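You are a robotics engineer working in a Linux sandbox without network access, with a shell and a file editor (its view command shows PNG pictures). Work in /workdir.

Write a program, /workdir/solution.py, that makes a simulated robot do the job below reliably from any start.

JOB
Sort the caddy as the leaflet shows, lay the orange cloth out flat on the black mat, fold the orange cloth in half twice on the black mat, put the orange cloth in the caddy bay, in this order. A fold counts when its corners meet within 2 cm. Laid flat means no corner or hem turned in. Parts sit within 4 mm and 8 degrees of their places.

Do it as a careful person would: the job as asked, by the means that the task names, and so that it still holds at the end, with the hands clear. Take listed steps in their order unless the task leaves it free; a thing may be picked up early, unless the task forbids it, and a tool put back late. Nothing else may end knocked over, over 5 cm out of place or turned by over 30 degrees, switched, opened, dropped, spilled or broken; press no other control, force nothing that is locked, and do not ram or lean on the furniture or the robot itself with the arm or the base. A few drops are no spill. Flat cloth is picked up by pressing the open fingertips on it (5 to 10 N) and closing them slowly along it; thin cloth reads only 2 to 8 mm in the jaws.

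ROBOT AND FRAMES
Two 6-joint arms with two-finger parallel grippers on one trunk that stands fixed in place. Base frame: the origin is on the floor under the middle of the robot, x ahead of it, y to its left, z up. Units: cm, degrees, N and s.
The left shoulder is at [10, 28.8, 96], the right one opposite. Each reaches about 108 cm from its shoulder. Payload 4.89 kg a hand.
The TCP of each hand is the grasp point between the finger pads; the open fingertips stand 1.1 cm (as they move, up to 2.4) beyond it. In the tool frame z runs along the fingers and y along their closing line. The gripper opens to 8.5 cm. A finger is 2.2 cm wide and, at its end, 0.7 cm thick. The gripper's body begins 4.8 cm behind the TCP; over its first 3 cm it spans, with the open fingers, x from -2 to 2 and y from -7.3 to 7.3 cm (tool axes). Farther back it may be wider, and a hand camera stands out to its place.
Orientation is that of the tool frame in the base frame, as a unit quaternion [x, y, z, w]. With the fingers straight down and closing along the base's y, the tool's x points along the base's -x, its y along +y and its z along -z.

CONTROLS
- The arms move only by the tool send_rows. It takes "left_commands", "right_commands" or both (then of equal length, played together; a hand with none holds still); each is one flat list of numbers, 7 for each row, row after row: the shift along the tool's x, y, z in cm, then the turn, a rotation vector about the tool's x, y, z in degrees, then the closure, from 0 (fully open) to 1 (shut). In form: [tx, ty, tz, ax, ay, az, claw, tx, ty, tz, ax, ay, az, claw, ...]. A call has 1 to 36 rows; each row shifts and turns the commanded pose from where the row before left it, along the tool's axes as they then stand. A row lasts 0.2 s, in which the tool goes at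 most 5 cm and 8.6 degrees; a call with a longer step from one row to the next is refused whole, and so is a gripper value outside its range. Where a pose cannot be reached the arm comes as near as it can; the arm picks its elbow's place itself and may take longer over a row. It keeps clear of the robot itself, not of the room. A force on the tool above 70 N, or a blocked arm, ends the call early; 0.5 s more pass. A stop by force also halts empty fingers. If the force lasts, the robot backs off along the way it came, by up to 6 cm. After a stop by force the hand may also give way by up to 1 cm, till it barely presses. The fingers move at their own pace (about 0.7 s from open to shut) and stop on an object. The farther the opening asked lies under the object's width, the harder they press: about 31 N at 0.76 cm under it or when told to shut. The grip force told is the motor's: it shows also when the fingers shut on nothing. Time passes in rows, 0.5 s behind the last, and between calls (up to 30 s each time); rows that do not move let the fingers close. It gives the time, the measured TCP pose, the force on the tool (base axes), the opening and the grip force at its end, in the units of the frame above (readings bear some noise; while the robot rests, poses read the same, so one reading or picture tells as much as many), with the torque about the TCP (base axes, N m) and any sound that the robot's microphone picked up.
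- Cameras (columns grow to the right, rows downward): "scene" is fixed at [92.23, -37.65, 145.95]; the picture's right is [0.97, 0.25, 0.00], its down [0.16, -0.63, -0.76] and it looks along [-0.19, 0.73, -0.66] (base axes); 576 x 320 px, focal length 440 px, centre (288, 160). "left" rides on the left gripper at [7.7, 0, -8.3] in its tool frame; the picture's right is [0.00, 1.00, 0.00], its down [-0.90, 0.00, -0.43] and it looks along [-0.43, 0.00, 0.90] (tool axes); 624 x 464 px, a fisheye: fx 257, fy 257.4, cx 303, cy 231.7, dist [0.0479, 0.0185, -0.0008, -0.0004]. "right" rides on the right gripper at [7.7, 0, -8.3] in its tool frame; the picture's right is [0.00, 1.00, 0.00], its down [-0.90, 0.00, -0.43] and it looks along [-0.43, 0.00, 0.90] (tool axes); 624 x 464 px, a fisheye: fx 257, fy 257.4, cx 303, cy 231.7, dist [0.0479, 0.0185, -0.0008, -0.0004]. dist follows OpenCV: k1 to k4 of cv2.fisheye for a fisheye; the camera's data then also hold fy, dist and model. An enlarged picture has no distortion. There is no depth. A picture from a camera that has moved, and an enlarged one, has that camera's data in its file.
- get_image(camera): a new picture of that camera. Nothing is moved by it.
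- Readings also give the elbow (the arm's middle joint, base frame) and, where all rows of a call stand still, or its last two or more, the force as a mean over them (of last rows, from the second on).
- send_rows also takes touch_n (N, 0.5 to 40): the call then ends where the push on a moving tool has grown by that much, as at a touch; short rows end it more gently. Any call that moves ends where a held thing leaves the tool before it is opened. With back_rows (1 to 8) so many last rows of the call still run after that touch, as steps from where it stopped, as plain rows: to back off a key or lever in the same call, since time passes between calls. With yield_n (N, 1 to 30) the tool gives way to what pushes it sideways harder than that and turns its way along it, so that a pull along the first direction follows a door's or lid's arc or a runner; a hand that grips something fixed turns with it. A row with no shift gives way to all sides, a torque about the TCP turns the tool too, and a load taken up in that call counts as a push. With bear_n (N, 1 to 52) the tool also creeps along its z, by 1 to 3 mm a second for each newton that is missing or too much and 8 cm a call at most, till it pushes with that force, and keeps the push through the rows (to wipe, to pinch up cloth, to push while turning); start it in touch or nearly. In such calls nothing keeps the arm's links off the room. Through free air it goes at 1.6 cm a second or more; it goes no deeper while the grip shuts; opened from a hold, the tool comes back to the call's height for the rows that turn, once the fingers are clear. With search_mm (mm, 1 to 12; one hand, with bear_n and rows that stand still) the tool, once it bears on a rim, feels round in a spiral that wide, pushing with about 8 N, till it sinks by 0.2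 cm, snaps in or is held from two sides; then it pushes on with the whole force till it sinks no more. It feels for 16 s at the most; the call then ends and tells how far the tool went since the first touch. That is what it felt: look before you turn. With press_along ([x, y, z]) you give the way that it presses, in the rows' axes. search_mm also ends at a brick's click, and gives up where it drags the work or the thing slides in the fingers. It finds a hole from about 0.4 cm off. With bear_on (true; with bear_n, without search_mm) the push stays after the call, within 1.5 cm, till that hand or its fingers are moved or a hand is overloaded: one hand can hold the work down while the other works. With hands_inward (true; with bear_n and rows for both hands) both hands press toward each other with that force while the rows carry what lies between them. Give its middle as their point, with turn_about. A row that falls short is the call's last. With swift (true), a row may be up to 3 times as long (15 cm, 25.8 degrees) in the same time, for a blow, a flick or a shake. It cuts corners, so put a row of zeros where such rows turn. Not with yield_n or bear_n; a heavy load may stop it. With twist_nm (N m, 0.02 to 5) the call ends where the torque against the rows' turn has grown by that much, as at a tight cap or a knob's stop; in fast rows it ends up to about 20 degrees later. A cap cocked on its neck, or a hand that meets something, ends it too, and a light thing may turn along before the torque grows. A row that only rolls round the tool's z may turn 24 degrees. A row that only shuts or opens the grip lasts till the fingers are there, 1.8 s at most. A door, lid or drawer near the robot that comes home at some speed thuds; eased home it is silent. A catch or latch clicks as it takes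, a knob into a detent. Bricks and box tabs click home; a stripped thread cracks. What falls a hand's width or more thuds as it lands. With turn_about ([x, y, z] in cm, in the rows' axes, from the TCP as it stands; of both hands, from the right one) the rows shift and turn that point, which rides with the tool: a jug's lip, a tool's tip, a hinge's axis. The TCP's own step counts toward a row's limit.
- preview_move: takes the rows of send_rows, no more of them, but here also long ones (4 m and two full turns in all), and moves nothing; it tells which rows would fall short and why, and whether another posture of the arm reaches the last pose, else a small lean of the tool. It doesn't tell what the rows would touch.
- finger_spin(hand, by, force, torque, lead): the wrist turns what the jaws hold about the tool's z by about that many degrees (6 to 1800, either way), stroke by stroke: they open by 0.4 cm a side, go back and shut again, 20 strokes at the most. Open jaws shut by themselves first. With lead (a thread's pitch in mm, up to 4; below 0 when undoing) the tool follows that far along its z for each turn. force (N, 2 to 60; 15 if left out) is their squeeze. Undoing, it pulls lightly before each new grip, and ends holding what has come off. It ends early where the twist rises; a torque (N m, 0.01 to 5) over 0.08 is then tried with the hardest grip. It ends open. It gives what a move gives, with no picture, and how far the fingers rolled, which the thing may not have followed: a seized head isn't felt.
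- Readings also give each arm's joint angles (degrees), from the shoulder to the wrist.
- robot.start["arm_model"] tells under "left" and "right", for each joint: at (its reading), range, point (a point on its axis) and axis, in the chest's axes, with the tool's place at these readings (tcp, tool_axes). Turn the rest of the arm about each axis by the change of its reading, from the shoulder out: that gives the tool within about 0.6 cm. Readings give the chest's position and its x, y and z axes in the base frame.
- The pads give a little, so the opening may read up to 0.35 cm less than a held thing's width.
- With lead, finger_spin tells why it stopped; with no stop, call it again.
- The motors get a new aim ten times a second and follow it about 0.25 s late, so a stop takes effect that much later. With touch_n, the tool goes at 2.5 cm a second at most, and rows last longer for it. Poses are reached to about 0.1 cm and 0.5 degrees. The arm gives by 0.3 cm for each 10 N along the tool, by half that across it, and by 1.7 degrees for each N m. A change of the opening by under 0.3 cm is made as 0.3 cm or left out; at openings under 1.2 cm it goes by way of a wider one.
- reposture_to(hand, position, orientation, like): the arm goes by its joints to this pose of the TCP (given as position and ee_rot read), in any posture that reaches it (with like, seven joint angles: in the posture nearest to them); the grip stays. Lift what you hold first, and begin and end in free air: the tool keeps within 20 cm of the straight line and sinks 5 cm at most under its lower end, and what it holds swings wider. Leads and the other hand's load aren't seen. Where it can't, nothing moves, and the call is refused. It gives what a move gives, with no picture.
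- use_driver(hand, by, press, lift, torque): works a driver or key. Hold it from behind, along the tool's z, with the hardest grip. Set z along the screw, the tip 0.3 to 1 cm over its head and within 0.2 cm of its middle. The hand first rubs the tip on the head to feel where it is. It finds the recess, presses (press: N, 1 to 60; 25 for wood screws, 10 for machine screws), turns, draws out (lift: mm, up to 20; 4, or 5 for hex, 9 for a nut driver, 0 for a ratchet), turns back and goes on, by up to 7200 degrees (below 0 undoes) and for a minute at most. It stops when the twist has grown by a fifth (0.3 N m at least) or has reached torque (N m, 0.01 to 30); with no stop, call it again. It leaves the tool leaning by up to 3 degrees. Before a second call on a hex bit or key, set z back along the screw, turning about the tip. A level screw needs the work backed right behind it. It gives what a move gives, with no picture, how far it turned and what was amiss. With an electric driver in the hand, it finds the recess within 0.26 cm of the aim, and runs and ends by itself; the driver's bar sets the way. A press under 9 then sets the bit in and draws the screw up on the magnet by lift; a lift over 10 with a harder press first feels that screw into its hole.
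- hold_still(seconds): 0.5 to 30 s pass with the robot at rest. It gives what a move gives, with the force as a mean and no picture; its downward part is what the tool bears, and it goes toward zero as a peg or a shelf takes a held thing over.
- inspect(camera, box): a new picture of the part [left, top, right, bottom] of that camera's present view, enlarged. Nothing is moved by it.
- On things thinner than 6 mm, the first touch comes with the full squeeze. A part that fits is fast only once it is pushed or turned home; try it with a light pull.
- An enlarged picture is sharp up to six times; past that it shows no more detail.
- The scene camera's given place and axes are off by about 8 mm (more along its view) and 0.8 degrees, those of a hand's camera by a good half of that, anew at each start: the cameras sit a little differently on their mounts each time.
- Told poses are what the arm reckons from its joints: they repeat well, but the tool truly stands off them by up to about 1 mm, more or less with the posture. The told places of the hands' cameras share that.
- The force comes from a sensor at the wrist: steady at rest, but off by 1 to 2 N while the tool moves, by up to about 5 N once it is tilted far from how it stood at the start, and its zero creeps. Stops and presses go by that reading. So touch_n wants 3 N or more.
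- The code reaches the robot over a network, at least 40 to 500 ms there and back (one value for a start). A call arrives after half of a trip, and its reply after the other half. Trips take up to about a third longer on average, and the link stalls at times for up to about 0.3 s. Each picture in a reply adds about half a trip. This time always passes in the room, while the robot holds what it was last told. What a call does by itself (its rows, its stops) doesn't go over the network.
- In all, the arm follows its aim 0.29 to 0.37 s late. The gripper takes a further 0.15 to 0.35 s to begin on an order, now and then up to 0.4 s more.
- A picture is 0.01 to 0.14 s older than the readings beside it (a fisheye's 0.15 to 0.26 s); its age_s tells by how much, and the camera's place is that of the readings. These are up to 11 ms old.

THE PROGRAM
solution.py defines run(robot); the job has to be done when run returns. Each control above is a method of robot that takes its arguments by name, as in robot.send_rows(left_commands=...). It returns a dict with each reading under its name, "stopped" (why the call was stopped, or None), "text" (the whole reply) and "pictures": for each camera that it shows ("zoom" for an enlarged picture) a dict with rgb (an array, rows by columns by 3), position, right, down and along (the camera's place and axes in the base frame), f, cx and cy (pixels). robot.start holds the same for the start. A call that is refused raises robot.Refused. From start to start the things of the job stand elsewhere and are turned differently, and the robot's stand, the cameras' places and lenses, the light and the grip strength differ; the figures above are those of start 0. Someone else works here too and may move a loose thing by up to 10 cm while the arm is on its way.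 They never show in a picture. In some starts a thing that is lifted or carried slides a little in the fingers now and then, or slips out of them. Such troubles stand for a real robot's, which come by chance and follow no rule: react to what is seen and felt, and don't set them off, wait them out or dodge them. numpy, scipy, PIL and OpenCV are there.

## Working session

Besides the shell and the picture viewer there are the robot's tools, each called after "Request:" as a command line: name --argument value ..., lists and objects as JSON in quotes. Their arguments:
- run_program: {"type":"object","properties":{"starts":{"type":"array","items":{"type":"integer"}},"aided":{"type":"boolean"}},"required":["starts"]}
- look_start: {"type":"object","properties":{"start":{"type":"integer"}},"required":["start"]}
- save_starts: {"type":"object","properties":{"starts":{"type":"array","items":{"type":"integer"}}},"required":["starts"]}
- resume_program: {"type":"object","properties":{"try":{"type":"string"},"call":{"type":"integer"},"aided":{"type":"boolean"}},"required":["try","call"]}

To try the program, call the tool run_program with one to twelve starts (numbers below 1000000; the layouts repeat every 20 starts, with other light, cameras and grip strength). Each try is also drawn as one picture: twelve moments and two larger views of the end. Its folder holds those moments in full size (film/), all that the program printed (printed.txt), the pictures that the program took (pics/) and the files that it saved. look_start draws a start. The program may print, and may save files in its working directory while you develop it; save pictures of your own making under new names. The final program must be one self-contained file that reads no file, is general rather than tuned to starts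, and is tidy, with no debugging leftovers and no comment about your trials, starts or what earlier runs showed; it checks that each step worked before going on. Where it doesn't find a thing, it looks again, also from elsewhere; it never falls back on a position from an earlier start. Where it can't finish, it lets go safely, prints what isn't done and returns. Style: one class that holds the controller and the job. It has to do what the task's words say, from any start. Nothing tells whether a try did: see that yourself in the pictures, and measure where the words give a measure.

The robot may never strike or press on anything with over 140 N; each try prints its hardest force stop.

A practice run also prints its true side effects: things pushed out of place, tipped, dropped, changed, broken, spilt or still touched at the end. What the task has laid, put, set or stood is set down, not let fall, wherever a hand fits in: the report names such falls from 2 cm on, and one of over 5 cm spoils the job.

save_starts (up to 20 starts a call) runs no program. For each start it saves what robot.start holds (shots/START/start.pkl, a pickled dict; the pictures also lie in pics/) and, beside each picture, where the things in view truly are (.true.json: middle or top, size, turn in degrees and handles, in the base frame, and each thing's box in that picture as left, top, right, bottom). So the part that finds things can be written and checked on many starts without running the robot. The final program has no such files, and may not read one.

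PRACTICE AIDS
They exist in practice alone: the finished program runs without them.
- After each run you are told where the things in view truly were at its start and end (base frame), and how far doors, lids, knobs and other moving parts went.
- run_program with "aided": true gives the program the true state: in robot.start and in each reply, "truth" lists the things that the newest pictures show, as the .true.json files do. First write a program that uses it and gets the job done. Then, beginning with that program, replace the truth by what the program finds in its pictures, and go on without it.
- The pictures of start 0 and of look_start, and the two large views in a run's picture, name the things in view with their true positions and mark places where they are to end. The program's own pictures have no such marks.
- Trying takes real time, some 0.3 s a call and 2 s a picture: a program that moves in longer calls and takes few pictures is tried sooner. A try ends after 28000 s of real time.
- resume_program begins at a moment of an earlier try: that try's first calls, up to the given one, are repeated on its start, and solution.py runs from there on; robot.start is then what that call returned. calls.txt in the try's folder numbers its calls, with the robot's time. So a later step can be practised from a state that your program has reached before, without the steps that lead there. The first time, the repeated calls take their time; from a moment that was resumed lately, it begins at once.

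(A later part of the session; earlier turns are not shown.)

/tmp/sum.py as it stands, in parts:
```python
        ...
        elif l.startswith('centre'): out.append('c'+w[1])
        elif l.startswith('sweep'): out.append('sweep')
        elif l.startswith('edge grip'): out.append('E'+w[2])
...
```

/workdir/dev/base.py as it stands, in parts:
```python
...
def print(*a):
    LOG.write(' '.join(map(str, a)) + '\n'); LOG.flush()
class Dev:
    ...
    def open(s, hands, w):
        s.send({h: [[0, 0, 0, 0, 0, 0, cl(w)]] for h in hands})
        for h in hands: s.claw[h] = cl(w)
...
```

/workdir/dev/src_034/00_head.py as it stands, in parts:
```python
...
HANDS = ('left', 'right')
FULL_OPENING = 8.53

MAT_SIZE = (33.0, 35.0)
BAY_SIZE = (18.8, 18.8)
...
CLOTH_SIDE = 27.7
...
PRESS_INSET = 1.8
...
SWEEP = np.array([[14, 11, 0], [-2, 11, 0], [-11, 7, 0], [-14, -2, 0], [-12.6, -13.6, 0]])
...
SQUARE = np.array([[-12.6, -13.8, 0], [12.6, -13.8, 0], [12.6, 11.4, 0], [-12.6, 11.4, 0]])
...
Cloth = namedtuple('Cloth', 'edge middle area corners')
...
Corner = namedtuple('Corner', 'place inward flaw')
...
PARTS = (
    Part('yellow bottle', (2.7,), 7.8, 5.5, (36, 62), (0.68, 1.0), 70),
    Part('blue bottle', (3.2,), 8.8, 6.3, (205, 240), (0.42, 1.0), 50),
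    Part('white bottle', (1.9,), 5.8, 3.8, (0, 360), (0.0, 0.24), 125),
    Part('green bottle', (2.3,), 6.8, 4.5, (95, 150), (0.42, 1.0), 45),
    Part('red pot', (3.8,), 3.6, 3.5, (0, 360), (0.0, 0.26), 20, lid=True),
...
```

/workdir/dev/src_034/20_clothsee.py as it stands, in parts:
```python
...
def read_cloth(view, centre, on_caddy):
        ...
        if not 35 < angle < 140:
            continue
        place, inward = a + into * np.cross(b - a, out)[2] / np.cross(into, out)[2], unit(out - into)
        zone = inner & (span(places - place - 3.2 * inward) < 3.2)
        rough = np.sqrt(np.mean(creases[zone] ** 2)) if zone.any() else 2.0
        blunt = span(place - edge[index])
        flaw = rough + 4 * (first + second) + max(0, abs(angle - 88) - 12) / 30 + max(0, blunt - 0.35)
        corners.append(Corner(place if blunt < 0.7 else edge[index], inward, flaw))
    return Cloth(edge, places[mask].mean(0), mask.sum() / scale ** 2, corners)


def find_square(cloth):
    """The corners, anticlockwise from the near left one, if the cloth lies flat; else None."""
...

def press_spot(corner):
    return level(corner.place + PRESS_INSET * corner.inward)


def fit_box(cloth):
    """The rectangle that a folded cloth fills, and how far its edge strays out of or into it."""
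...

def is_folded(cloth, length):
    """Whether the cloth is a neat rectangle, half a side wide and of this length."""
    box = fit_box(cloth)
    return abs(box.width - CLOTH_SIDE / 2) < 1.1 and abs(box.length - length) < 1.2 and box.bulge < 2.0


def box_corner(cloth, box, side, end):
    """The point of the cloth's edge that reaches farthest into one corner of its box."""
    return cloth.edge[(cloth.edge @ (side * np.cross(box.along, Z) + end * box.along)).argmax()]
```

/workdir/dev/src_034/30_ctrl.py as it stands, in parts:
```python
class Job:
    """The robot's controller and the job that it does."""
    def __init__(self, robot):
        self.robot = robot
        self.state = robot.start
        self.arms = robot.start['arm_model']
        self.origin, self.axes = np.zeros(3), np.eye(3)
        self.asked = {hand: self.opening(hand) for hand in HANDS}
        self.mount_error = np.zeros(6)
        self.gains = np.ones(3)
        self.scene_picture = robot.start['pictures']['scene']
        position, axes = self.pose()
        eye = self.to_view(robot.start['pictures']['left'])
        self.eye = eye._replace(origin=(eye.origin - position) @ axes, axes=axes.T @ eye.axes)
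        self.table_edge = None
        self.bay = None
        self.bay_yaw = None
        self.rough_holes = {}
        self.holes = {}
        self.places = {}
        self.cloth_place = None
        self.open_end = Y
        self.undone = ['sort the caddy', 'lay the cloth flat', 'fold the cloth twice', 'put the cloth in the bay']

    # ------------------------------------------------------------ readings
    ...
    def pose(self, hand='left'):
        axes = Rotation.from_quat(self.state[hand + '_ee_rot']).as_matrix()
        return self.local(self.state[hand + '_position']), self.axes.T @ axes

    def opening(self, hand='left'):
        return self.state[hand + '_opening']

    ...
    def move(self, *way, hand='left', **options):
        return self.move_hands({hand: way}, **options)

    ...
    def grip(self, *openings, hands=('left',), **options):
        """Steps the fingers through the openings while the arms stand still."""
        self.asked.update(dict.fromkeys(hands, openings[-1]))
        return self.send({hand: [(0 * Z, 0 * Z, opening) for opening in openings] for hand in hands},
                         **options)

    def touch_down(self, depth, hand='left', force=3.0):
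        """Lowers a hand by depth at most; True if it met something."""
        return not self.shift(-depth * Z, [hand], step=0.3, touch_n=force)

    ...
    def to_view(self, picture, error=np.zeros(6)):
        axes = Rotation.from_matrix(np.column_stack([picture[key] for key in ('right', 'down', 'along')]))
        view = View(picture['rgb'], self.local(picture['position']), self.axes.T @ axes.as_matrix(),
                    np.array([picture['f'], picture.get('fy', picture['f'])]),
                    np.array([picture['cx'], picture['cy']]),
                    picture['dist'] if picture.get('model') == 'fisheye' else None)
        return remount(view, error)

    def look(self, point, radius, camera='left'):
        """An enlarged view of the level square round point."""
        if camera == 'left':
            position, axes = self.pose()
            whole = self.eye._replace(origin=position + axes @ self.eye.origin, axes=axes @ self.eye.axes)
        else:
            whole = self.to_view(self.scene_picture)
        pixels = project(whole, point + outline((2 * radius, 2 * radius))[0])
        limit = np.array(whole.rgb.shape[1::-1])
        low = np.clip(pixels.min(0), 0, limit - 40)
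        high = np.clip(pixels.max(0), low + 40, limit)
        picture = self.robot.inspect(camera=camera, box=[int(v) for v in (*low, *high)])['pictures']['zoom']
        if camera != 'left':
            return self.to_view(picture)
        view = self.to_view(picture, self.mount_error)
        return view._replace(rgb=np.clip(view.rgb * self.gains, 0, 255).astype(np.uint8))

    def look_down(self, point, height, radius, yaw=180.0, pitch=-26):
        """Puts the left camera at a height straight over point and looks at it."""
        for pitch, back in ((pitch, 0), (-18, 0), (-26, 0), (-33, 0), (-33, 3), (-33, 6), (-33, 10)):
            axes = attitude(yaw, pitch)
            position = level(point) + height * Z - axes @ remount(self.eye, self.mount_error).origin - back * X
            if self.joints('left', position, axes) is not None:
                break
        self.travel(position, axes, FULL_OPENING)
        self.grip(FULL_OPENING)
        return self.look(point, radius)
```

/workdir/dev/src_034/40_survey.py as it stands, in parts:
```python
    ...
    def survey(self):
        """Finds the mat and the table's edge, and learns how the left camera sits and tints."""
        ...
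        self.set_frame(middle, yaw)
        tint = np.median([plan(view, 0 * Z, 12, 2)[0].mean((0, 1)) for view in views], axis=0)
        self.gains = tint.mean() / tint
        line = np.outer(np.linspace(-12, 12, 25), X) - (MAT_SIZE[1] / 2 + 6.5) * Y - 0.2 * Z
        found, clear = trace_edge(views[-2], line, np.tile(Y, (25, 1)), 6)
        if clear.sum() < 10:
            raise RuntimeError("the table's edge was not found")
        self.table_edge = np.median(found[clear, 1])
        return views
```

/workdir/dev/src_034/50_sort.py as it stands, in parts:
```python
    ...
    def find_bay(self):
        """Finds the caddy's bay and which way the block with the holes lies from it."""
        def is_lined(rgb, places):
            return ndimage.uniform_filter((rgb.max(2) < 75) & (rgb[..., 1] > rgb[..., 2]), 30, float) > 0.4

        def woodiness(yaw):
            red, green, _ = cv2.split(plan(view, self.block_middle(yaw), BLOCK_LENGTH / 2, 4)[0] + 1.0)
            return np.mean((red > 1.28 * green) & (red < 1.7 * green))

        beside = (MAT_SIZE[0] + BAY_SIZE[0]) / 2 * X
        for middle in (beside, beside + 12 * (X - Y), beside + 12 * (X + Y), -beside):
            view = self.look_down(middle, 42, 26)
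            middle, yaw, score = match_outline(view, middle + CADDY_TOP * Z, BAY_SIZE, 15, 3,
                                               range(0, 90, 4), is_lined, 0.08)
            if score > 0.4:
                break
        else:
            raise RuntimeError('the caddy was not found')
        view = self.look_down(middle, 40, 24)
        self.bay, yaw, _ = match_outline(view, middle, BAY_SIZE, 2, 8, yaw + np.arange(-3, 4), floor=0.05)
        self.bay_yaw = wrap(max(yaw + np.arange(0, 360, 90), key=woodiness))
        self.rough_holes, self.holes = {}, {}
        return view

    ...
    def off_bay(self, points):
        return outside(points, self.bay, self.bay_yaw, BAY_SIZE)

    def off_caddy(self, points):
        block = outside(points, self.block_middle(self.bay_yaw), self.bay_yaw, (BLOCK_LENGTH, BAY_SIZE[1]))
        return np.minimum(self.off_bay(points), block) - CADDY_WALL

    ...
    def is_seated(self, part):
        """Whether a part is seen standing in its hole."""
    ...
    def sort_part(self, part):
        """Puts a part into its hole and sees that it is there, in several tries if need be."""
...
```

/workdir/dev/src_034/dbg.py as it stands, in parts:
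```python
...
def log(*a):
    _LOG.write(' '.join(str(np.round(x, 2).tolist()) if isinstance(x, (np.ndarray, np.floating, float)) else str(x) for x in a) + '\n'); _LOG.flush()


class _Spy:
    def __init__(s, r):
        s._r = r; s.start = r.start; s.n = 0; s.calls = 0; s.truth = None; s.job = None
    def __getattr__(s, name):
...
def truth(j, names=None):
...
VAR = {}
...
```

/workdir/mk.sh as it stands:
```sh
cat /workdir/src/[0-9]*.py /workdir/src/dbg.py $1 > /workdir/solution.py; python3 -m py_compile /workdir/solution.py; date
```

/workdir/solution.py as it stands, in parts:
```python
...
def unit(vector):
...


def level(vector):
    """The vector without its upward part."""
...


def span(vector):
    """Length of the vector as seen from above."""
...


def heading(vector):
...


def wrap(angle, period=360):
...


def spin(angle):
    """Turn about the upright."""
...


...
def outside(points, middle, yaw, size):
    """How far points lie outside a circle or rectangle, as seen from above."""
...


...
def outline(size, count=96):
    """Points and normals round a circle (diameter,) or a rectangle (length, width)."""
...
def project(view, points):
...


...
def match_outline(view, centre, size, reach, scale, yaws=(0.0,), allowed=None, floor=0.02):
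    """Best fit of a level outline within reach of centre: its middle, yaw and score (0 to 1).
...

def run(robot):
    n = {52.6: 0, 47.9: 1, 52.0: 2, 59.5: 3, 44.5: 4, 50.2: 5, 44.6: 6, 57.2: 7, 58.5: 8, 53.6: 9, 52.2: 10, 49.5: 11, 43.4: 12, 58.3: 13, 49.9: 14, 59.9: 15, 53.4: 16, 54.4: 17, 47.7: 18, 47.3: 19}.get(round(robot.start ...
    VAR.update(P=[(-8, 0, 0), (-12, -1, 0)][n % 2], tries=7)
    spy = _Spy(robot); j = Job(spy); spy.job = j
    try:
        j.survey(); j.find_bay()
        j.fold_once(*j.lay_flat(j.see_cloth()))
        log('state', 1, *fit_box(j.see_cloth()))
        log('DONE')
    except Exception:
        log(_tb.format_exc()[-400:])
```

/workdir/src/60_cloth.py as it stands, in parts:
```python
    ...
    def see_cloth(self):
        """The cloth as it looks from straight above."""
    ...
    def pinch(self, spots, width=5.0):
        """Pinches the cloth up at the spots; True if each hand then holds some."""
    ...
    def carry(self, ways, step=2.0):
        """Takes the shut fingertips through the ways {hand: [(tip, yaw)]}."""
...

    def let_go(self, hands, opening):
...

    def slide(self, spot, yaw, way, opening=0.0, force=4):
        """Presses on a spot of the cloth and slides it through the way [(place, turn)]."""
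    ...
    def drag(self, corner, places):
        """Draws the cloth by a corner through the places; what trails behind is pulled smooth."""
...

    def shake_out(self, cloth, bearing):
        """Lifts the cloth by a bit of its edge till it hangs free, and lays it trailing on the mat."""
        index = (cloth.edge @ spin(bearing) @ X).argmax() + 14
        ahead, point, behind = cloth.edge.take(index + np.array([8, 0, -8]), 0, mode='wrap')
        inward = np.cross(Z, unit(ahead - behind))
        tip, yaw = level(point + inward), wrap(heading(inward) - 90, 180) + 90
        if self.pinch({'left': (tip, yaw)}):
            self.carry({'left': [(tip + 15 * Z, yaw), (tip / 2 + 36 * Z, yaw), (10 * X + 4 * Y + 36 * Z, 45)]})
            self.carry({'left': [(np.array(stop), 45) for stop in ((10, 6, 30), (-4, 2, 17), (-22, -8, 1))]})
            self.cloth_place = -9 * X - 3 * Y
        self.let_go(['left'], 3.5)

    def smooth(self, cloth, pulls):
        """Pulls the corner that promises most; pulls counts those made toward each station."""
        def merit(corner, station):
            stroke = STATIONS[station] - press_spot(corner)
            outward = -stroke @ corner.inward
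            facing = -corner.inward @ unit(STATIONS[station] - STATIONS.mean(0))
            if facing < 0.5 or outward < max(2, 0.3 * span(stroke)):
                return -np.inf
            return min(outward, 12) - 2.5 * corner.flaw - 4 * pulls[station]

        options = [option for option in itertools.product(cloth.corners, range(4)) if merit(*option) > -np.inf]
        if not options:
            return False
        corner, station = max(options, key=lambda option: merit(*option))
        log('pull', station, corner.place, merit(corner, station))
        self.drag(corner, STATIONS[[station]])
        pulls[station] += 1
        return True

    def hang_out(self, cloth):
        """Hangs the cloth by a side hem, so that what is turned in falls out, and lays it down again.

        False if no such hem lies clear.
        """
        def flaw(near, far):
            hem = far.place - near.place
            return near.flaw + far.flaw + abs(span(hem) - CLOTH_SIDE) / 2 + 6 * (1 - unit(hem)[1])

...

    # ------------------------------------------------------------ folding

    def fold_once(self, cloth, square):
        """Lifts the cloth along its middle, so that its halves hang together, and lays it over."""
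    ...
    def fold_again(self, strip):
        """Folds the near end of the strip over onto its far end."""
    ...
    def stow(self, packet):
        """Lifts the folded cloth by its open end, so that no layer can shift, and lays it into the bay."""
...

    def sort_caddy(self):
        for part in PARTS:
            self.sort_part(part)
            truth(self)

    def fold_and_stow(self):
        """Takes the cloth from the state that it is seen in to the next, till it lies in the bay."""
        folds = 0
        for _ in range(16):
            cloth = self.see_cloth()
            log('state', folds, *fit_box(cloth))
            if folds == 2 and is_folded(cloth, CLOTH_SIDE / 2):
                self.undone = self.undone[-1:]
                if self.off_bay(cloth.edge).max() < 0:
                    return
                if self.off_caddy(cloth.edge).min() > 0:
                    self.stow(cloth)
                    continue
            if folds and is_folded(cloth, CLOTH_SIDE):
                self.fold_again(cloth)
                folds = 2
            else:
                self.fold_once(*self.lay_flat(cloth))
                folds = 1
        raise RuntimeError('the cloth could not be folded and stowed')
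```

View /workdir/v/m.png

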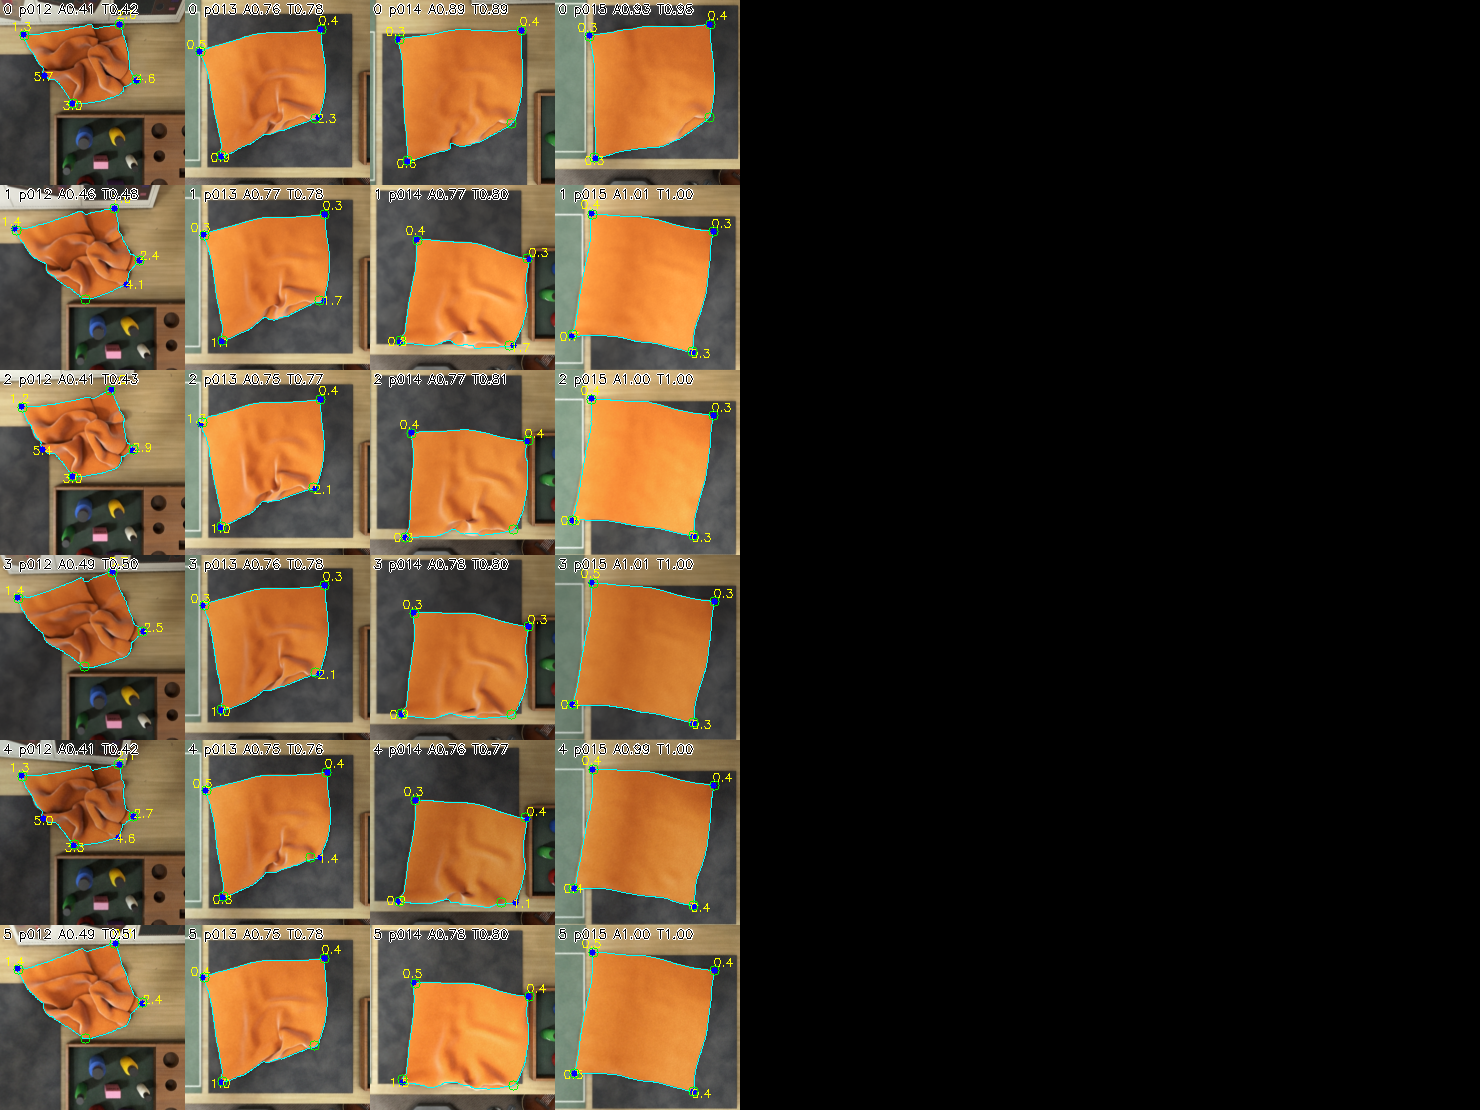

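```bash
cd /workdir && cp -r src dev/src_038; grep -H "^lost\|^carried" runs/0[0-3]*/log.txt | awk '/lost/ || ($3+0<1.0)' | cut -c1-150; echo; grep -h "^carried" runs/030*/log.txt | awk '{print $2}' | sort | uniq -c; for d in runs/02[6-9]* runs/030*; do grep "^state 2" $d/log.txt | tail -1 | sed "s|^|$d |"; done | cut -c1-120
```

```text
runs/024_start0/log.txt:carried 3.1 True 2.67 [0.5, -1.5, 0.6]
runs/024_start0/log.txt:carried 3.1 True 3.19 [0.5, -0.9, -0.5]
runs/024_start0/log.txt:carried 3.1 True 1.89 [0.7, -1.7, -0.5]
runs/024_start0/log.txt:carried 5.1 True 2.29 [-0.6, -2.7, -0.1]
runs/024_start0/log.txt:carried 5.1 True 3.81 [-0.4, -1.2, -0.8]
runs/024_start0/log.txt:carried 4.6 True 1.4 [0.1, -1.5, -0.3]
runs/024_start0/log.txt:carried 4.6 True 3.41 [-0.2, -1.3, -0.5]
runs/024_start1/log.txt:carried 3.1 True 2.68 [1.2, 0.1, 0.5]
runs/024_start1/log.txt:carried 3.1 True 3.2 [1.0, -0.2, 0.1]
runs/024_start1/log.txt:carried 3.1 True 1.88 [1.0, 1.2, -0.2]
runs/024_start1/log.txt:carried 5.1 True 2.28 [2.1, 0.2, 1.0]
runs/024_start1/log.txt:carried 5.1 True 3.8 [1.3, -0.2, 0.9]
runs/024_start1/log.txt:carried 4.6 True 1.4 [0.9, -0.1, 0.8]
runs/024_start1/log.txt:carried 4.6 True 3.4 [0.4, 1.3, -0.5]
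runs/024_start2/log.txt:carried 3.1 True 2.66 [-0.4, -0.1, -0.1]
runs/024_start2/log.txt:carried 3.1 True 3.2 [-0.4, 0.8, -0.7]
runs/024_start2/log.txt:carried 3.1 True 1.87 [-0.6, 0.0, -1.2]
runs/024_start2/log.txt:carried 5.1 True 2.27 [-0.1, 0.8, -0.5]
runs/024_start2/log.txt:carried 5.1 True 3.82 [0.1, 0.4, -0.1]
runs/024_start2/log.txt:carried 4.6 True 1.4 [0.1, 0.5, 0.0]
runs/024_start2/log.txt:carried 4.6 True 3.38 [-0.4, -0.7, -1.2]
runs/024_start3/log.txt:carried 3.1 True 2.7 [-0.6, -0.2, 0.8]
runs/024_start3/log.txt:carried 3.1 True 3.19 [-0.7, -0.1, 0.5]
runs/024_start3/log.txt:carried 3.1 True 1.86 [-1.5, -0.2, 0.9]
runs/024_start3/log.txt:carried 5.1 True 2.28 [-1.6, -1.2, 1.2]
runs/024_start3/log.txt:carried 5.1 True 3.8 [-1.4, -0.2, 0.9]
runs/024_start3/log.txt:carried 4.6 True 1.37 [-1.4, -0.3, 0.6]
runs/024_start3/log.txt:carried 4.6 True 3.34 [-0.9, -1.3, 0.1]
runs/024_start4/log.txt:carried 3.1 True 2.68 [1.2, -0.8, -0.4]
runs/024_start4/log.txt:carried 3.1 True 3.19 [0.5, -0.3, -0.2]
runs/024_start4/log.txt:carried 3.1 True 1.88 [-0.6, -0.3, 0.4]
runs/024_start4/log.txt:carried 5.1 True 2.28 [1.3, -1.3, -0.1]
runs/024_start4/log.txt:carried 5.1 True 3.8 [1.5, -0.8, -0.9]
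runs/024_start4/log.txt:carried 4.6 True 1.44 [1.4, 0.0, -0.1]
runs/024_start4/log.txt:carried 4.6 True 3.4 [-0.8, 0.5, 1.0]
runs/024_start5/log.txt:carried 3.1 True 2.68 [-0.1, 0.5, -0.3]
runs/024_start5/log.txt:carried 3.1 True 3.2 [-0.5, 0.5, -0.1]
runs/024_start5/log.txt:carried 3.1 True 1.88 [0.6, 0.0, 0.1]
runs/024_start5/log.txt:carried 5.1 True 2.28 [-0.2, 0.3, 0.0]
runs/024_start5/log.txt:carried 5.1 True 3.8 [-0.8, 0.2, -0.1]
runs/024_start5/log.txt:carried 4.6 True 1.4 [-0.3, 0.0, -0.2]
runs/024_start5/log.txt:carried 4.6 True 3.4 [-0.2, 0.1, -0.1]
runs/024_start6/log.txt:carried 3.1 True 2.7 [0.2, 0.0, 0.1]
runs/024_start6/log.txt:carried 3.1 True 3.19 [0.2, 0.8, -0.2]
runs/024_start6/log.txt:carried 3.1 True 1.86 [-0.5, 0.9, 0.7]
runs/024_start6/log.txt:carried 5.1 True 2.28 [0.1, 0.2, 1.1]
runs/024_start6/log.txt:carried 5.1 True 3.8 [0.9, 0.1, 0.0]
runs/024_start6/log.txt:carried 4.6 True 1.37 [1.0, 0.4, 1.1]
runs/024_start6/log.txt:carried 4.6 True 3.34 [-0.8, 1.3, -0.4]
runs/024_start7/log.txt:carried 3.1 True 2.69 [0.6, 0.8, -0.7]
runs/024_start7/log.txt:carried 3.1 True 3.2 [1.5, 0.6, -1.5]
runs/024_start7/log.txt:carried 3.1 True 1.89 [0.3, -0.1, -0.4]
runs/024_start7/log.txt:carried 5.1 True 2.28 [0.9, 0.1, -1.0]
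runs/024_start7/log.txt:carried 5.1 True 3.81 [1.4, -0.2, -1.4]
runs/024_start7/log.txt:carried 4.6 True 1.39 [1.3, 1.3, -1.4]
runs/024_start7/log.txt:carried 4.6 True 3.4 [0.1, 0.2, -0.7]
runs/024_start8/log.txt:carried 3.1 True 2.68 [0.0, -2.0, -0.6]
runs/024_start8/log.txt:carried 3.1 True 3.19 [0.8, 0.1, -0.5]
runs/024_start8/log.txt:carried 3.1 True 1.88 [0.2, -0.3, 0.1]
runs/024_start8/log.txt:carried 5.1 True 2.28 [1.0, -0.5, -0.3]
runs/024_start8/log.txt:carried 5.1 True 3.8 [0.2, -1.0, -0.1]
runs/024_start8/log.txt:carried 4.6 True 1.41 [0.7, -0.3, 0.3]
runs/024_start8/log.txt:carried 4.6 True 3.36 [0.5, -0.3, -0.6]
runs/024_start9/log.txt:carried 3.1 True 2.67 [0.3, 0.6, -1.7]
runs/024_start9/log.txt:carried 3.1 True 3.2 [0.5, 0.8, -2.6]
runs/024_start9/log.txt:carried 3.1 True 1.88 [-0.5, -0.4, 1.9]
runs/024_start9/log.txt:carried 5.1 True 2.28 [0.4, -0.1, -0.9]
runs/024_start9/log.txt:carried 5.1 True 3.8 [0.4, 0.1, -0.8]
runs/024_start9/log.txt:carried 4.6 True 1.39 [0.5, 0.6, -1.6]
runs/024_start9/log.txt:carried 4.6 True 3.33 [-0.5, -0.5, 1.5]
runs/029_start14/log.txt:carried 5.5 0.0 [0.8, 0.9, 2.0]
runs/030_start16/log.txt:carried 5.0 0.44 [0.1, -1.1, 0.6]
runs/030_start3/log.txt:carried 3.5 0.0 [-0.5, 0.3, 0.7]
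runs/030_start3/log.txt:carried 5.5 0.0 [-1.5, -0.3, 1.1]

     38 3.5
     25 5.0
     26 5.5
runs/029_start1 state 2 [28.04, -6.17, 0.0] [-0.13, 0.99, 0.0] 13.27 12.98 1.16
runs/029_start10 state 2 [27.81, -6.3, 0.0] [-0.07, 1.0, 0.0] 13.37 13.02 0.6
runs/029_start11 state 2 [27.9, -6.74, 0.0] [-0.04, 1.0, 0.0] 13.34 12.92 0.68
runs/029_start12 state 2 [28.37, -6.08, 0.0] [-0.05, 1.0, 0.0] 13.48 13.8 1.0
runs/029_start14 state 2 [28.26, -6.27, 0.0] [-0.04, 1.0, 0.0] 13.48 13.56 0.67
runs/029_start15 state 2 [27.77, -5.33, 0.0] [-0.09, 1.0, 0.0] 13.44 13.66 0.46
runs/029_start2 state 2 [27.85, -6.04, 0.0] [-0.07, 1.0, 0.0] 13.6 12.92 1.55
runs/029_start3 state 2 [28.63, -4.3, 0.0] [0.05, 1.0, 0.0] 13.63 13.24 1.69
runs/030_start0 state 2 [27.92, -6.42, 0.0] [-0.03, 1.0, 0.0] 13.67 14.13 1.07
runs/030_start10 state 2 [28.06, -6.87, 0.0] [0.06, 1.0, 0.0] 13.5 13.52 0.56
runs/030_start13 state 2 [28.01, -5.73, 0.0] [-0.06, 1.0, 0.0] 13.62 13.59 0.81
runs/030_start16 state 2 [27.22, -5.81, 0.0] [-0.2, 0.98, 0.0] 13.01 14.04 1.84
runs/030_start17 state 2 [28.18, -6.23, 0.0] [0.01, 1.0, 0.0] 13.44 13.57 0.46
runs/030_start18 state 2 [28.05, -6.96, 0.0] [0.02, 1.0, 0.0] 13.62 13.84 0.47
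runs/030_start3 state 2 [27.93, -6.54, 0.0] [0.0, 1.0, 0.0] 13.62 13.74 0.51
runs/030_start5 state 2 [28.43, -6.64, 0.0] [0.09, 1.0, 0.0] 12.82 14.05 1.28
runs/030_start6 state 2 [27.82, -7.35, 0.0] [0.0, 1.0, 0.0] 13.51 13.88 1.76
runs/030_start7 state 2 [28.15, -6.46, 0.0] [0.0, 1.0, 0.0] 13.01 13.78 1.22
```

```bash
cd /workdir && grep -H -A7 "STOP" runs/029*/log.txt runs/030*/log.txt | grep -v "pic p" | cut -c6-170 | head -70
```

```text
029_start14/log.txt:  #149 STOP stopped in row 7 (left hand): the held thing left the tool; the comman
029_start14/log.txt-carried 5.5 0.0 [0.8, 0.9, 2.0]
029_start14/log.txt-part [40.6, -11.65, 3.9] 0.0 0.0
029_start14/log.txt-bay again [-0.03, -0.03, 0.0] 0.83
029_start14/log.txt-red pot [[27.23, -11.77, 0.5], [27.23, -11.83, 0.5]]

030_start0/log.txt:  #72 STOP stopped in row 10 (left hand): the held thing left the tool; the comma
030_start0/log.txt-carried 3.5 2.05 [-0.3, -0.5, 0.0]
030_start0/log.txt-part [40.5, 0.54, 6.7] 0.0 0.0
030_start0/log.txt-bay again [-0.03, 0.02, 0.0] 0.85
030_start0/log.txt-blue bottle [[32.65, -0.22, 0.5], [32.54, 0.28, 0.5]]

030_start0/log.txt:  #182 STOP stopped in row 5 (left hand): the held thing left the tool; the comman
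030_start0/log.txt-carried 5.5 1.61 [0.4, -0.9, -1.5]
030_start0/log.txt-part [40.5, -11.68, 3.9] 0.0 0.0
030_start0/log.txt-bay again [-0.02, 0.02, 0.0] 0.84
030_start0/log.txt-red pot [[24.55, -11.71, 0.5], [24.62, -11.75, 0.5]]

030_start13/log.txt:  #288 STOP stopped in row 3 (left hand): the held thing left the tool; the comman
030_start13/log.txt-     true cloth [[12.9, -22.4, -1.2], [12.5, -22.4, -0.9], [12.0, -22.4, -0.3], [11.9, -21.9, -1.2]] 0.27 1.6
030_start13/log.txt-     cloth area 0.25 [5.26, -16.13, 0.15] corners [12.7, -22.4]:0.5 [12.2, -8.7]:0.4 [-1.9, -9.6]:0.2 [-0.1, -24.2]:0.4 t 537.1 wall 5725
030_start13/log.txt-overhang 3.09 [5.19, -16.12, 0.0] [-0.07, 1.0, 0.0] 13.84 13.63 0.78
030_start13/log.txt-  edge grip 0.48 [1.6, 2.7, 6.1]
030_start13/log.txt-  over bay 0.44 11.45 {'aside': 2.5, 'pitch': 45}

030_start16/log.txt:  #176 STOP stopped in row 8 (left hand): the held thing left the tool; the comman
030_start16/log.txt-carried 5.0 0.44 [0.1, -1.1, 0.6]
030_start16/log.txt-part [46.76, -12.87, 4.2] 0.0 0.0
030_start16/log.txt-bay again [-0.02, 0.02, 0.0] 0.83
030_start16/log.txt-pink eraser [[31.08, -7.23, 0.5], [31.11, -7.28, 0.5]]

030_start3/log.txt:  #72 STOP stopped in row 9 (left hand): the held thing left the tool; the comman
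030_start3/log.txt-carried 3.5 0.0 [-0.5, 0.3, 0.7]
030_start3/log.txt-part [40.59, 0.52, 6.7] 0.0 0.0
030_start3/log.txt-bay again [0.02, 0.03, 0.0] 0.85
030_start3/log.txt-blue bottle [[30.19, -0.45, 0.5], [30.12, -0.01, 0.5]]

030_start3/log.txt:  #153 STOP stopped in row 6 (left hand): the held thing left the tool; the comman
030_start3/log.txt-carried 5.5 0.0 [-1.5, -0.3, 1.1]
030_start3/log.txt-part [40.58, -4.9, 4.9] 0.0 0.0
030_start3/log.txt-bay again [-0.02, -0.02, 0.0] 0.83
030_start3/log.txt-green bottle [[21.86, -6.03, 0.5], [21.47, -5.61, 0.5]]

030_start4/log.txt:  #287 STOP stopped in row 13 (left hand): the held thing left the tool; the comma
030_start4/log.txt-     true cloth [[-12.7, 10.6, 0.3], [-18.1, -12.4, 0.1], [2.0, -13.3, 2.0], [11.0, -3.5, 0.2]] 0.62 2.9
030_start4/log.txt-     cloth area 0.6 [-5.82, -4.23, 0.15] corners [4.7, -14.0]:2.5 [11.3, -3.4]:0.3 [-12.6, 10.6]:0.5 [-17.8, -12.6]:3.1 t 654.7 wall 5773
030_start4/log.txt-pull 3 [-12.64, 10.57, 0.15] 0.76
030_start4/log.txt-     true cloth [[-18.0, 11.8, 0.1], [-18.0, -13.0, -0.0], [2.4, -9.4, 1.9], [8.6, 3.0, 0.2]] 0.64 2.6
030_start4/log.txt-     cloth area 0.62 [-6.95, -1.74, 0.15] corners [5.3, -9.7]:2.1 [8.9, 3.0]:0.3 [-18.0, 12.1]:0.8 [-18.0, -13.1]:2.6 t 673.9 wall 5834

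030_start4/log.txt:  #345 STOP stopped in row 6 (left hand): the force on the tool passed its limit a
030_start4/log.txt-     true cloth [[-19.2, 11.7, 0.4], [-9.6, -9.5, 0.3], [8.6, -16.5, 0.2], [8.7, 10.9, 0.2]] 0.93 1.7
030_start4/log.txt-     cloth area 0.91 [-4.17, -2.23, 0.15] corners [8.9, -16.8]:0.5 [8.8, 11.0]:0.4 [-19.2, 11.9]:0.8 t 790.5 wall 6165
030_start4/log.txt-pull 2 [8.84, 10.97, 0.15] -9.19
030_start4/log.txt-     true cloth [[-20.6, 10.1, 0.6], [-9.8, -9.3, 0.3], [9.7, -12.2, 0.2], [5.2, 14.7, 0.2]] 0.9 1.8
030_start4/log.txt-     cloth area 0.87 [-4.84, -1.1, 0.15] corners [10.0, -12.5]:0.3 [5.3, 14.8]:0.4 [-20.6, 10.0]:0.5 t 812.2 wall 6222

030_start4/log.txt:  #381 STOP stopped in row 10 (left hand): the held thing left the tool; the comma
030_start4/log.txt-     true cloth [[-14.2, 11.2, 0.2], [-17.0, -14.7, 0.1], [1.4, -15.5, 0.9], [11.6, 0.6, 0.2]] 0.69 3.0
030_start4/log.txt-     cloth area 0.67 [-5.01, -3.53, 0.15] corners [1.9, -16.2]:1.4 [6.3, -13.3]:3.9 [11.9, 0.5]:0.3 [-14.1, 11.2]:0.5 [-17.2, -14.8]:0.6 t 893.0 w
030_start4/log.txt-pull 0 [-17.15, -14.8, 0.15] -3.73
030_start4/log.txt-     true cloth [[-14.2, 11.2, 0.2], [-20.8, -13.8, 0.2], [2.7, -16.8, 0.3], [11.6, 0.6, 0.2]] 0.76 3.2
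030_start4/log.txt-     cloth area 0.74 [-5.3, -4.48, 0.15] corners [2.9, -16.8]:2.2 [11.9, 0.5]:0.3 [-14.1, 11.3]:0.5 [-20.7, -13.8]:0.5 t 914.4 wall 6522

030_start4/log.txt:  #483 STOP stopped in row 17 (left hand): the held thing left the tool; the comma
030_start4/log.txt-     true cloth [[-20.8, 7.6, 1.7], [-19.1, -14.3, 0.2], [0.2, 0.8, 0.2], [-16.9, 5.1, 0.3]] 0.42 4.0
030_start4/log.txt-     cloth area 0.39 [-12.53, -4.27, 0.15] corners [0.6, 1.0]:2.7 [-17.0, 5.3]:2.7 [-20.8, 7.7]:6.3 [-24.1, -1.3]:2.6 [-19.1, -14.6]:2.1 t 1168.6 
030_start4/log.txt-pull 3 [-17.0, 5.35, 0.15] -22.86
030_start4/log.txt-     true cloth [[-23.2, 8.3, 1.0], [-17.6, -14.3, -0.0], [1.9, 4.1, 0.2], [-22.1, 17.4, 0.2]] 0.7 4.5
030_start4/log.txt-     cloth area 0.67 [-13.63, 1.98, 0.15] corners [-17.7, -14.6]:1.9 [2.0, 4.1]:0.3 [-22.3, 17.6]:0.5 [-27.9, 3.2]:1.0 t 1187.6 wall 7364
```

```bash
cd /workdir && python3 - <<'E'
import re
def sub(p, a, b, n=1):
    s=open(p).read(); assert s.count(a)>=1, (p,a); open(p,'w').write(s.replace(a,b))
def between(p, a, b, new):
    s=open(p).read(); i=s.index(a); j=s.index(b,i) if b else len(s); open(p,'w').write(s[:i]+new+s[j:])
C='src/60_cloth.py'
between(C,"    def shake_out(self","    def smooth(self",'''    def fetch(self, cloth):
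        """Draws the cloth toward the mat by its foremost far corner, only a little way if that is crumpled."""
        corner = max(cloth.corners, key=lambda corner: corner.place[1] - corner.place[0] / 2)
        log('flank' if corner.flaw > 2.4 else 'sweep', corner.place)
        way = SWEEP[SWEEP[:, 0] < corner.place[0] - 3]
        self.drag(corner, way if corner.flaw < 2.4 and len(way) else [press_spot(corner) - 10 * X])

''')
between(C,"    def hang_out(self","    # ------------------------------------------------------------ folding",'''    def hang_out(self, near, far):
        """Hangs the cloth by a side hem, so that what is turned in falls out, and lays it down again."""
        along, side = unit(far.place - near.place), -np.sign(near.inward[0])
        inset = 1.7 * side * np.cross(Z, along)
        log('hang', near.place, far.place, side)
        spots = {'right': (level(near.place + inset + 1.2 * along), heading(along)),
                 'left': (level(far.place + inset - 1.2 * along), heading(along))}
        if self.pinch(spots):
            half = span(spots['left'][0] - spots['right'][0]) / 2 * Y
            self.cloth_place = SQUARE.mean(0)
            for stops in (((5, 15), (-6, 29), (-20, 29)), ((-16, 25), (-2, 20), (6, 10), (10, 4), (11.5, 0.6))):
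                self.carry({hand: [(self.cloth_place + end + side * x * X + z * Z, 90) for x, z in stops]
                            for hand, end in (('right', -half), ('left', half))}, step=1.7)
            for hand in HANDS:
                self.touch_down(2, hand)
            self.grip(0, 0, *np.linspace(1.5, 5, 6), 5, 5, hands=HANDS, bear_n=5)
        self.let_go(HANDS, 5)

    def shake_out(self, cloth):
        """Lifts the cloth by its best corner till it hangs free, and lays it trailing on the mat."""
        corner = min(cloth.corners, key=lambda corner: corner.flaw)
        tip, yaw = level(corner.place + 2.5 * corner.inward), wrap(heading(corner.inward) - 90, 180) + 90
        log('shake out')
        if self.pinch({'left': (tip, yaw)}):
            self.carry({'left': [(tip + 15 * Z, yaw), (tip / 2 + 39 * Z, yaw), (14 * X + 12 * Y + 39 * Z, 135)]})
            self.carry({'left': [(np.array(stop), 135) for stop in ((12, 11, 34), (0, 0, 20), (-14, -12, 1))]})
            self.cloth_place = 0 * Z
        self.let_go(['left'], 5)

    def centre(self, square):
        """Draws the flat cloth toward its place by the corner that can lead the way."""
        strokes = SQUARE - [press_spot(corner) for corner in square]
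        index = np.argmax([span(stroke) - stroke @ corner.inward for corner, stroke in zip(square, strokes)])
        log('centre', index)
        self.drag(square[index], SQUARE[[index]])

    def lay_flat(self, cloth):
        """Works on the cloth till it lies flat and square on the mat; returns it and its corners."""
        pulls, best, stalled = np.zeros(4), 0, 0
        for _ in range(VAR.get('tries', 40)):
            square = find_square(cloth)
            stalled = 0 if square or cloth.area > 1.03 * best else stalled + 1
            best = max(best, cloth.area)
            hem = find_side_hem(cloth) if stalled > 2 else None
            if square and is_centred(cloth, square):
                return cloth, square
            if square:
                self.centre(square)
            elif hem and (hem[0].place[1] > -12 or abs(hem[0].place[0]) > 18):
                log('bring', hem[0].place)
                self.drag(hem[0], SQUARE[[int(hem[0].inward[0] < 0)]])
            elif hem:
                self.hang_out(*hem)
                pulls, best = 0 * pulls, 0
            elif self.off_caddy(cloth.middle) < 0 or stalled > 6:
                self.shake_out(cloth)
                pulls, best = 0 * pulls, 0
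            elif cloth.middle[0] > MAT_SIZE[0] / 2 or not self.smooth(cloth, pulls):
                self.fetch(cloth)
            cloth = self.see_cloth()
        raise RuntimeError('the cloth would not lie flat')

''')
between(C,"    def sort_caddy(self",None,'''    def sort_caddy(self):
        for part in PARTS:
            self.sort_part(part)
            truth(self)
        for part in PARTS[:-1]:
            if not self.is_seated(part):
                log('UNSEATED', part.name)
                self.sort_part(part)

    def fold_and_stow(self):
        """Takes the cloth from the state that it is seen in to the next, till it lies in the bay."""
        folds = 0
        for _ in range(12):
            cloth = self.see_cloth()
            in_bay = self.off_bay(cloth.middle) < 0
            log('state', folds, *fit_box(cloth))
            if folds == 2 and is_folded(cloth, CLOTH_SIDE / 2, 1.5 if in_bay else 1):
                self.steps_done = 3
                if self.off_bay(cloth.edge).max() < 0:
                    return
                if in_bay:
                    self.slide(level(cloth.middle), 90, [(level(self.bay), 0)], 7, force=5)
                else:
                    self.stow(cloth)
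            elif folds and is_folded(cloth, CLOTH_SIDE):
                self.fold_again(cloth)
                folds = 2
            else:
                self.steps_done = 1
                cloth, square = self.lay_flat(cloth)
                self.steps_done = 2
                self.fold_once(cloth, square)
                folds = 1
        raise RuntimeError('the cloth could not be folded and stowed')

    def withdraw(self):
        """Sets down whatever the hands still hold and lifts them clear."""
        for hand in HANDS:
            if self.asked[hand] == 0 and self.opening(hand) > 0.12:
                self.touch_down(self.pose(hand)[0][2] - 2.5, hand)
        for hand in HANDS:
            self.grip(min(self.opening(hand) + 2, FULL_OPENING), hands=[hand])
            position, axes = self.pose(hand)
            if position[2] < 20:
                position = position - 5 * axes[:, 2]
                self.move((position, axes), (position + 12 * Z, axes), hand=hand, step=1.5)

    def run(self):
        try:
            self.survey()
            self.sort_caddy()
            self.fold_and_stow()
        except (RuntimeError, self.robot.Refused) as trouble:
            log(_tb.format_exc()[-400:])
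            print('Stopped: %s. Not done: %s.' % (trouble, ', '.join(STEPS[self.steps_done:])))
            self.withdraw()
        else:
            log('DONE')
            print('The caddy is sorted, and the folded cloth lies in its bay.')
''')
sub(C,"        for part in PARTS[:-1]:\n            if not self.is_seated(part):\n                log('UNSEATED', part.name)\n                self.sort_part(part)\n","        for part in PARTS[:-1]:\n            if not self.is_seated(part):\n                log('UNSEATED', part.name)\n                self.sort_part(part)\n        self.steps_done = 1\n")
S='src/20_clothsee.py'
sub(S,"""    return Cloth(edge, places[mask].mean(0), mask.sum() / scale ** 2, corners)
""","""    middle, sharpest = places[mask].mean(0), edge[turning.argmax()]
    return Cloth(edge, middle, mask.sum() / scale ** 2, corners or [Corner(sharpest, unit(middle - sharpest), 9)])
""")
sub(S,'''def press_spot(corner):
    return level(corner.place + PRESS_INSET * corner.inward)
''','''def find_side_hem(cloth):
    """The near and the far corner of a whole hem that runs away from the robot, or None."""
    def flaw(pair):
        near, far = pair
        hem = far.place - near.place
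        return near.flaw + far.flaw + abs(span(hem) - CLOTH_SIDE) / 2 + 6 * (1 - unit(hem)[1])

    pairs = [pair for pair in itertools.permutations(cloth.corners, 2) if flaw(pair) < 2.5]
    return min(pairs, key=lambda pair: flaw(pair) + max(0, pair[0].place[1] + 12) / 5, default=None)


def press_spot(corner):
    return level(corner.place + PRESS_INSET * corner.inward)


def is_centred(cloth, square):
    """Whether the flat cloth lies wholly on the mat and where it can be folded."""
    strokes = SQUARE - [press_spot(corner) for corner in square]
    return span(strokes).max() < 2.6 and outside(cloth.edge, 0, 0, MAT_SIZE).max() < -0.2
''')
between(S,"def is_folded(","def box_corner",'''def is_folded(cloth, length, slack=1.0):
    """Whether the cloth is a neat rectangle, half a side wide and of this length."""
    box = fit_box(cloth)
    return max(abs(box.width - CLOTH_SIDE / 2) / 1.1, abs(box.length - length) / 1.2, box.bulge / 2) < slack


''')
K='src/30_ctrl.py'
sub(K,"        self.scene_picture = robot.start['pictures']['scene']\n","")
sub(K,"        self.undone = ['sort the caddy', 'lay the cloth flat', 'fold the cloth twice', 'put the cloth in the bay']\n","        self.steps_done = 0\n")
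between(K,"    def look(self","    def look_down",'''    def look(self, point, radius):
        """An enlarged view from the left camera of the level square round point."""
        position, axes = self.pose()
        whole = self.eye._replace(origin=position + axes @ self.eye.origin, axes=axes @ self.eye.axes)
        pixels = project(whole, point + outline((2 * radius, 2 * radius))[0])
        limit = np.array(whole.rgb.shape[1::-1])
        low = np.clip(pixels.min(0), 0, limit - 40)
        high = np.clip(pixels.max(0), low + 40, limit)
        picture = self.robot.inspect(camera='left', box=[int(v) for v in (*low, *high)])['pictures']['zoom']
        view = self.to_view(picture, self.mount_error)
        return view._replace(rgb=np.clip(view.rgb * self.gains, 0, 255).astype(np.uint8))

''')
sub('src/40_survey.py',"        return views\n","")
sub('src/00_head.py',"FULL_OPENING = 8.53\n","FULL_OPENING = 8.53\nSTEPS = ('sort the caddy', 'lay the cloth flat', 'fold the cloth twice', 'put the cloth in the bay')\n")
T='src/50_sort.py'
sub(T,"""        self.bay, yaw, _ = match_outline(view, middle, BAY_SIZE, 2, 8, yaw + np.arange(-3, 4), floor=0.05)
        self.bay_yaw = wrap(max(yaw + np.arange(0, 360, 90), key=woodiness))
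        self.rough_holes, self.holes = {}, {}
""","""        old_bay, old_yaw = self.bay, self.bay_yaw
        self.bay, yaw, _ = match_outline(view, middle, BAY_SIZE, 2, 8, yaw + np.arange(-3, 4), floor=0.05)
        self.bay_yaw = wrap(max(yaw + np.arange(0, 360, 90), key=woodiness))
        for known in (self.rough_holes, self.holes, self.places):
            for part, (place, yaw) in known.items():
                turn = wrap(self.bay_yaw - old_yaw)
                known[part] = self.bay + spin(turn) @ (place - old_bay), yaw + turn
""")
sub('src/dbg.py',"s.truth = None; s.job = None","s.truth = None; s.job = None; s.Refused = r.Refused")
open('src/dbg.py','a').write('''

def scene(j, point, radius):
    pixels = project(j.to_view(j.robot.start['pictures']['scene']), point + outline((2 * radius, 2 * radius))[0])
    low = np.clip(pixels.min(0), 0, [536, 280]); high = np.clip(pixels.max(0), low + 40, [576, 320])
    j.robot.inspect(camera='scene', box=[int(v) for v in (*low, *high)])
''')
E
cat > /tmp/run1.py <<'E'


def run(robot):
    spy = _Spy(robot); j = Job(spy); spy.job = j
    try:
        j.run()
    except Exception:
        log(_tb.format_exc()[-600:])
E
cat > fin.py <<'E'
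"""Builds the final solution.py from src/: drops the lines that only log."""
import ast, glob, re, subprocess
s = ''.join(open(f).read() for f in sorted(glob.glob('/workdir/src/[0-9]*.py')))
s = ''.join(l for l in s.splitlines(True) if not re.match(r'\s*(log|truth|scene)\(', l))
s = re.sub(r"VAR\.get\('\w+', ([^)]*)\)", r'\1', s)
s += '\n\ndef run(robot):\n    Job(robot).run()\n'
ast.parse(s)
assert not re.search(r'VAR|_tb|_tm|truth|[^.]log\(', s)
open('/workdir/solution.py', 'w').write(s)
print(len(s.splitlines()), 'lines; longest', max(map(len, s.splitlines())))
E
python3 fin.py; python3 -m pyflakes solution.py; awk 'length>120{print FILENAME":"FNR": "length}' solution.py; sh mk.sh /tmp/run1.py; sed -i "s/elif l.startswith('sweep')/elif l.startswith(('flank','hang','bring')): out.append(w[0])\n        elif l.startswith('sweep')/" /tmp/sum.py
```

```text
1202 lines; longest 122
solution.py:393: 122
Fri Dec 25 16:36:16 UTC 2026
python3.13: No module named pyflakes
```

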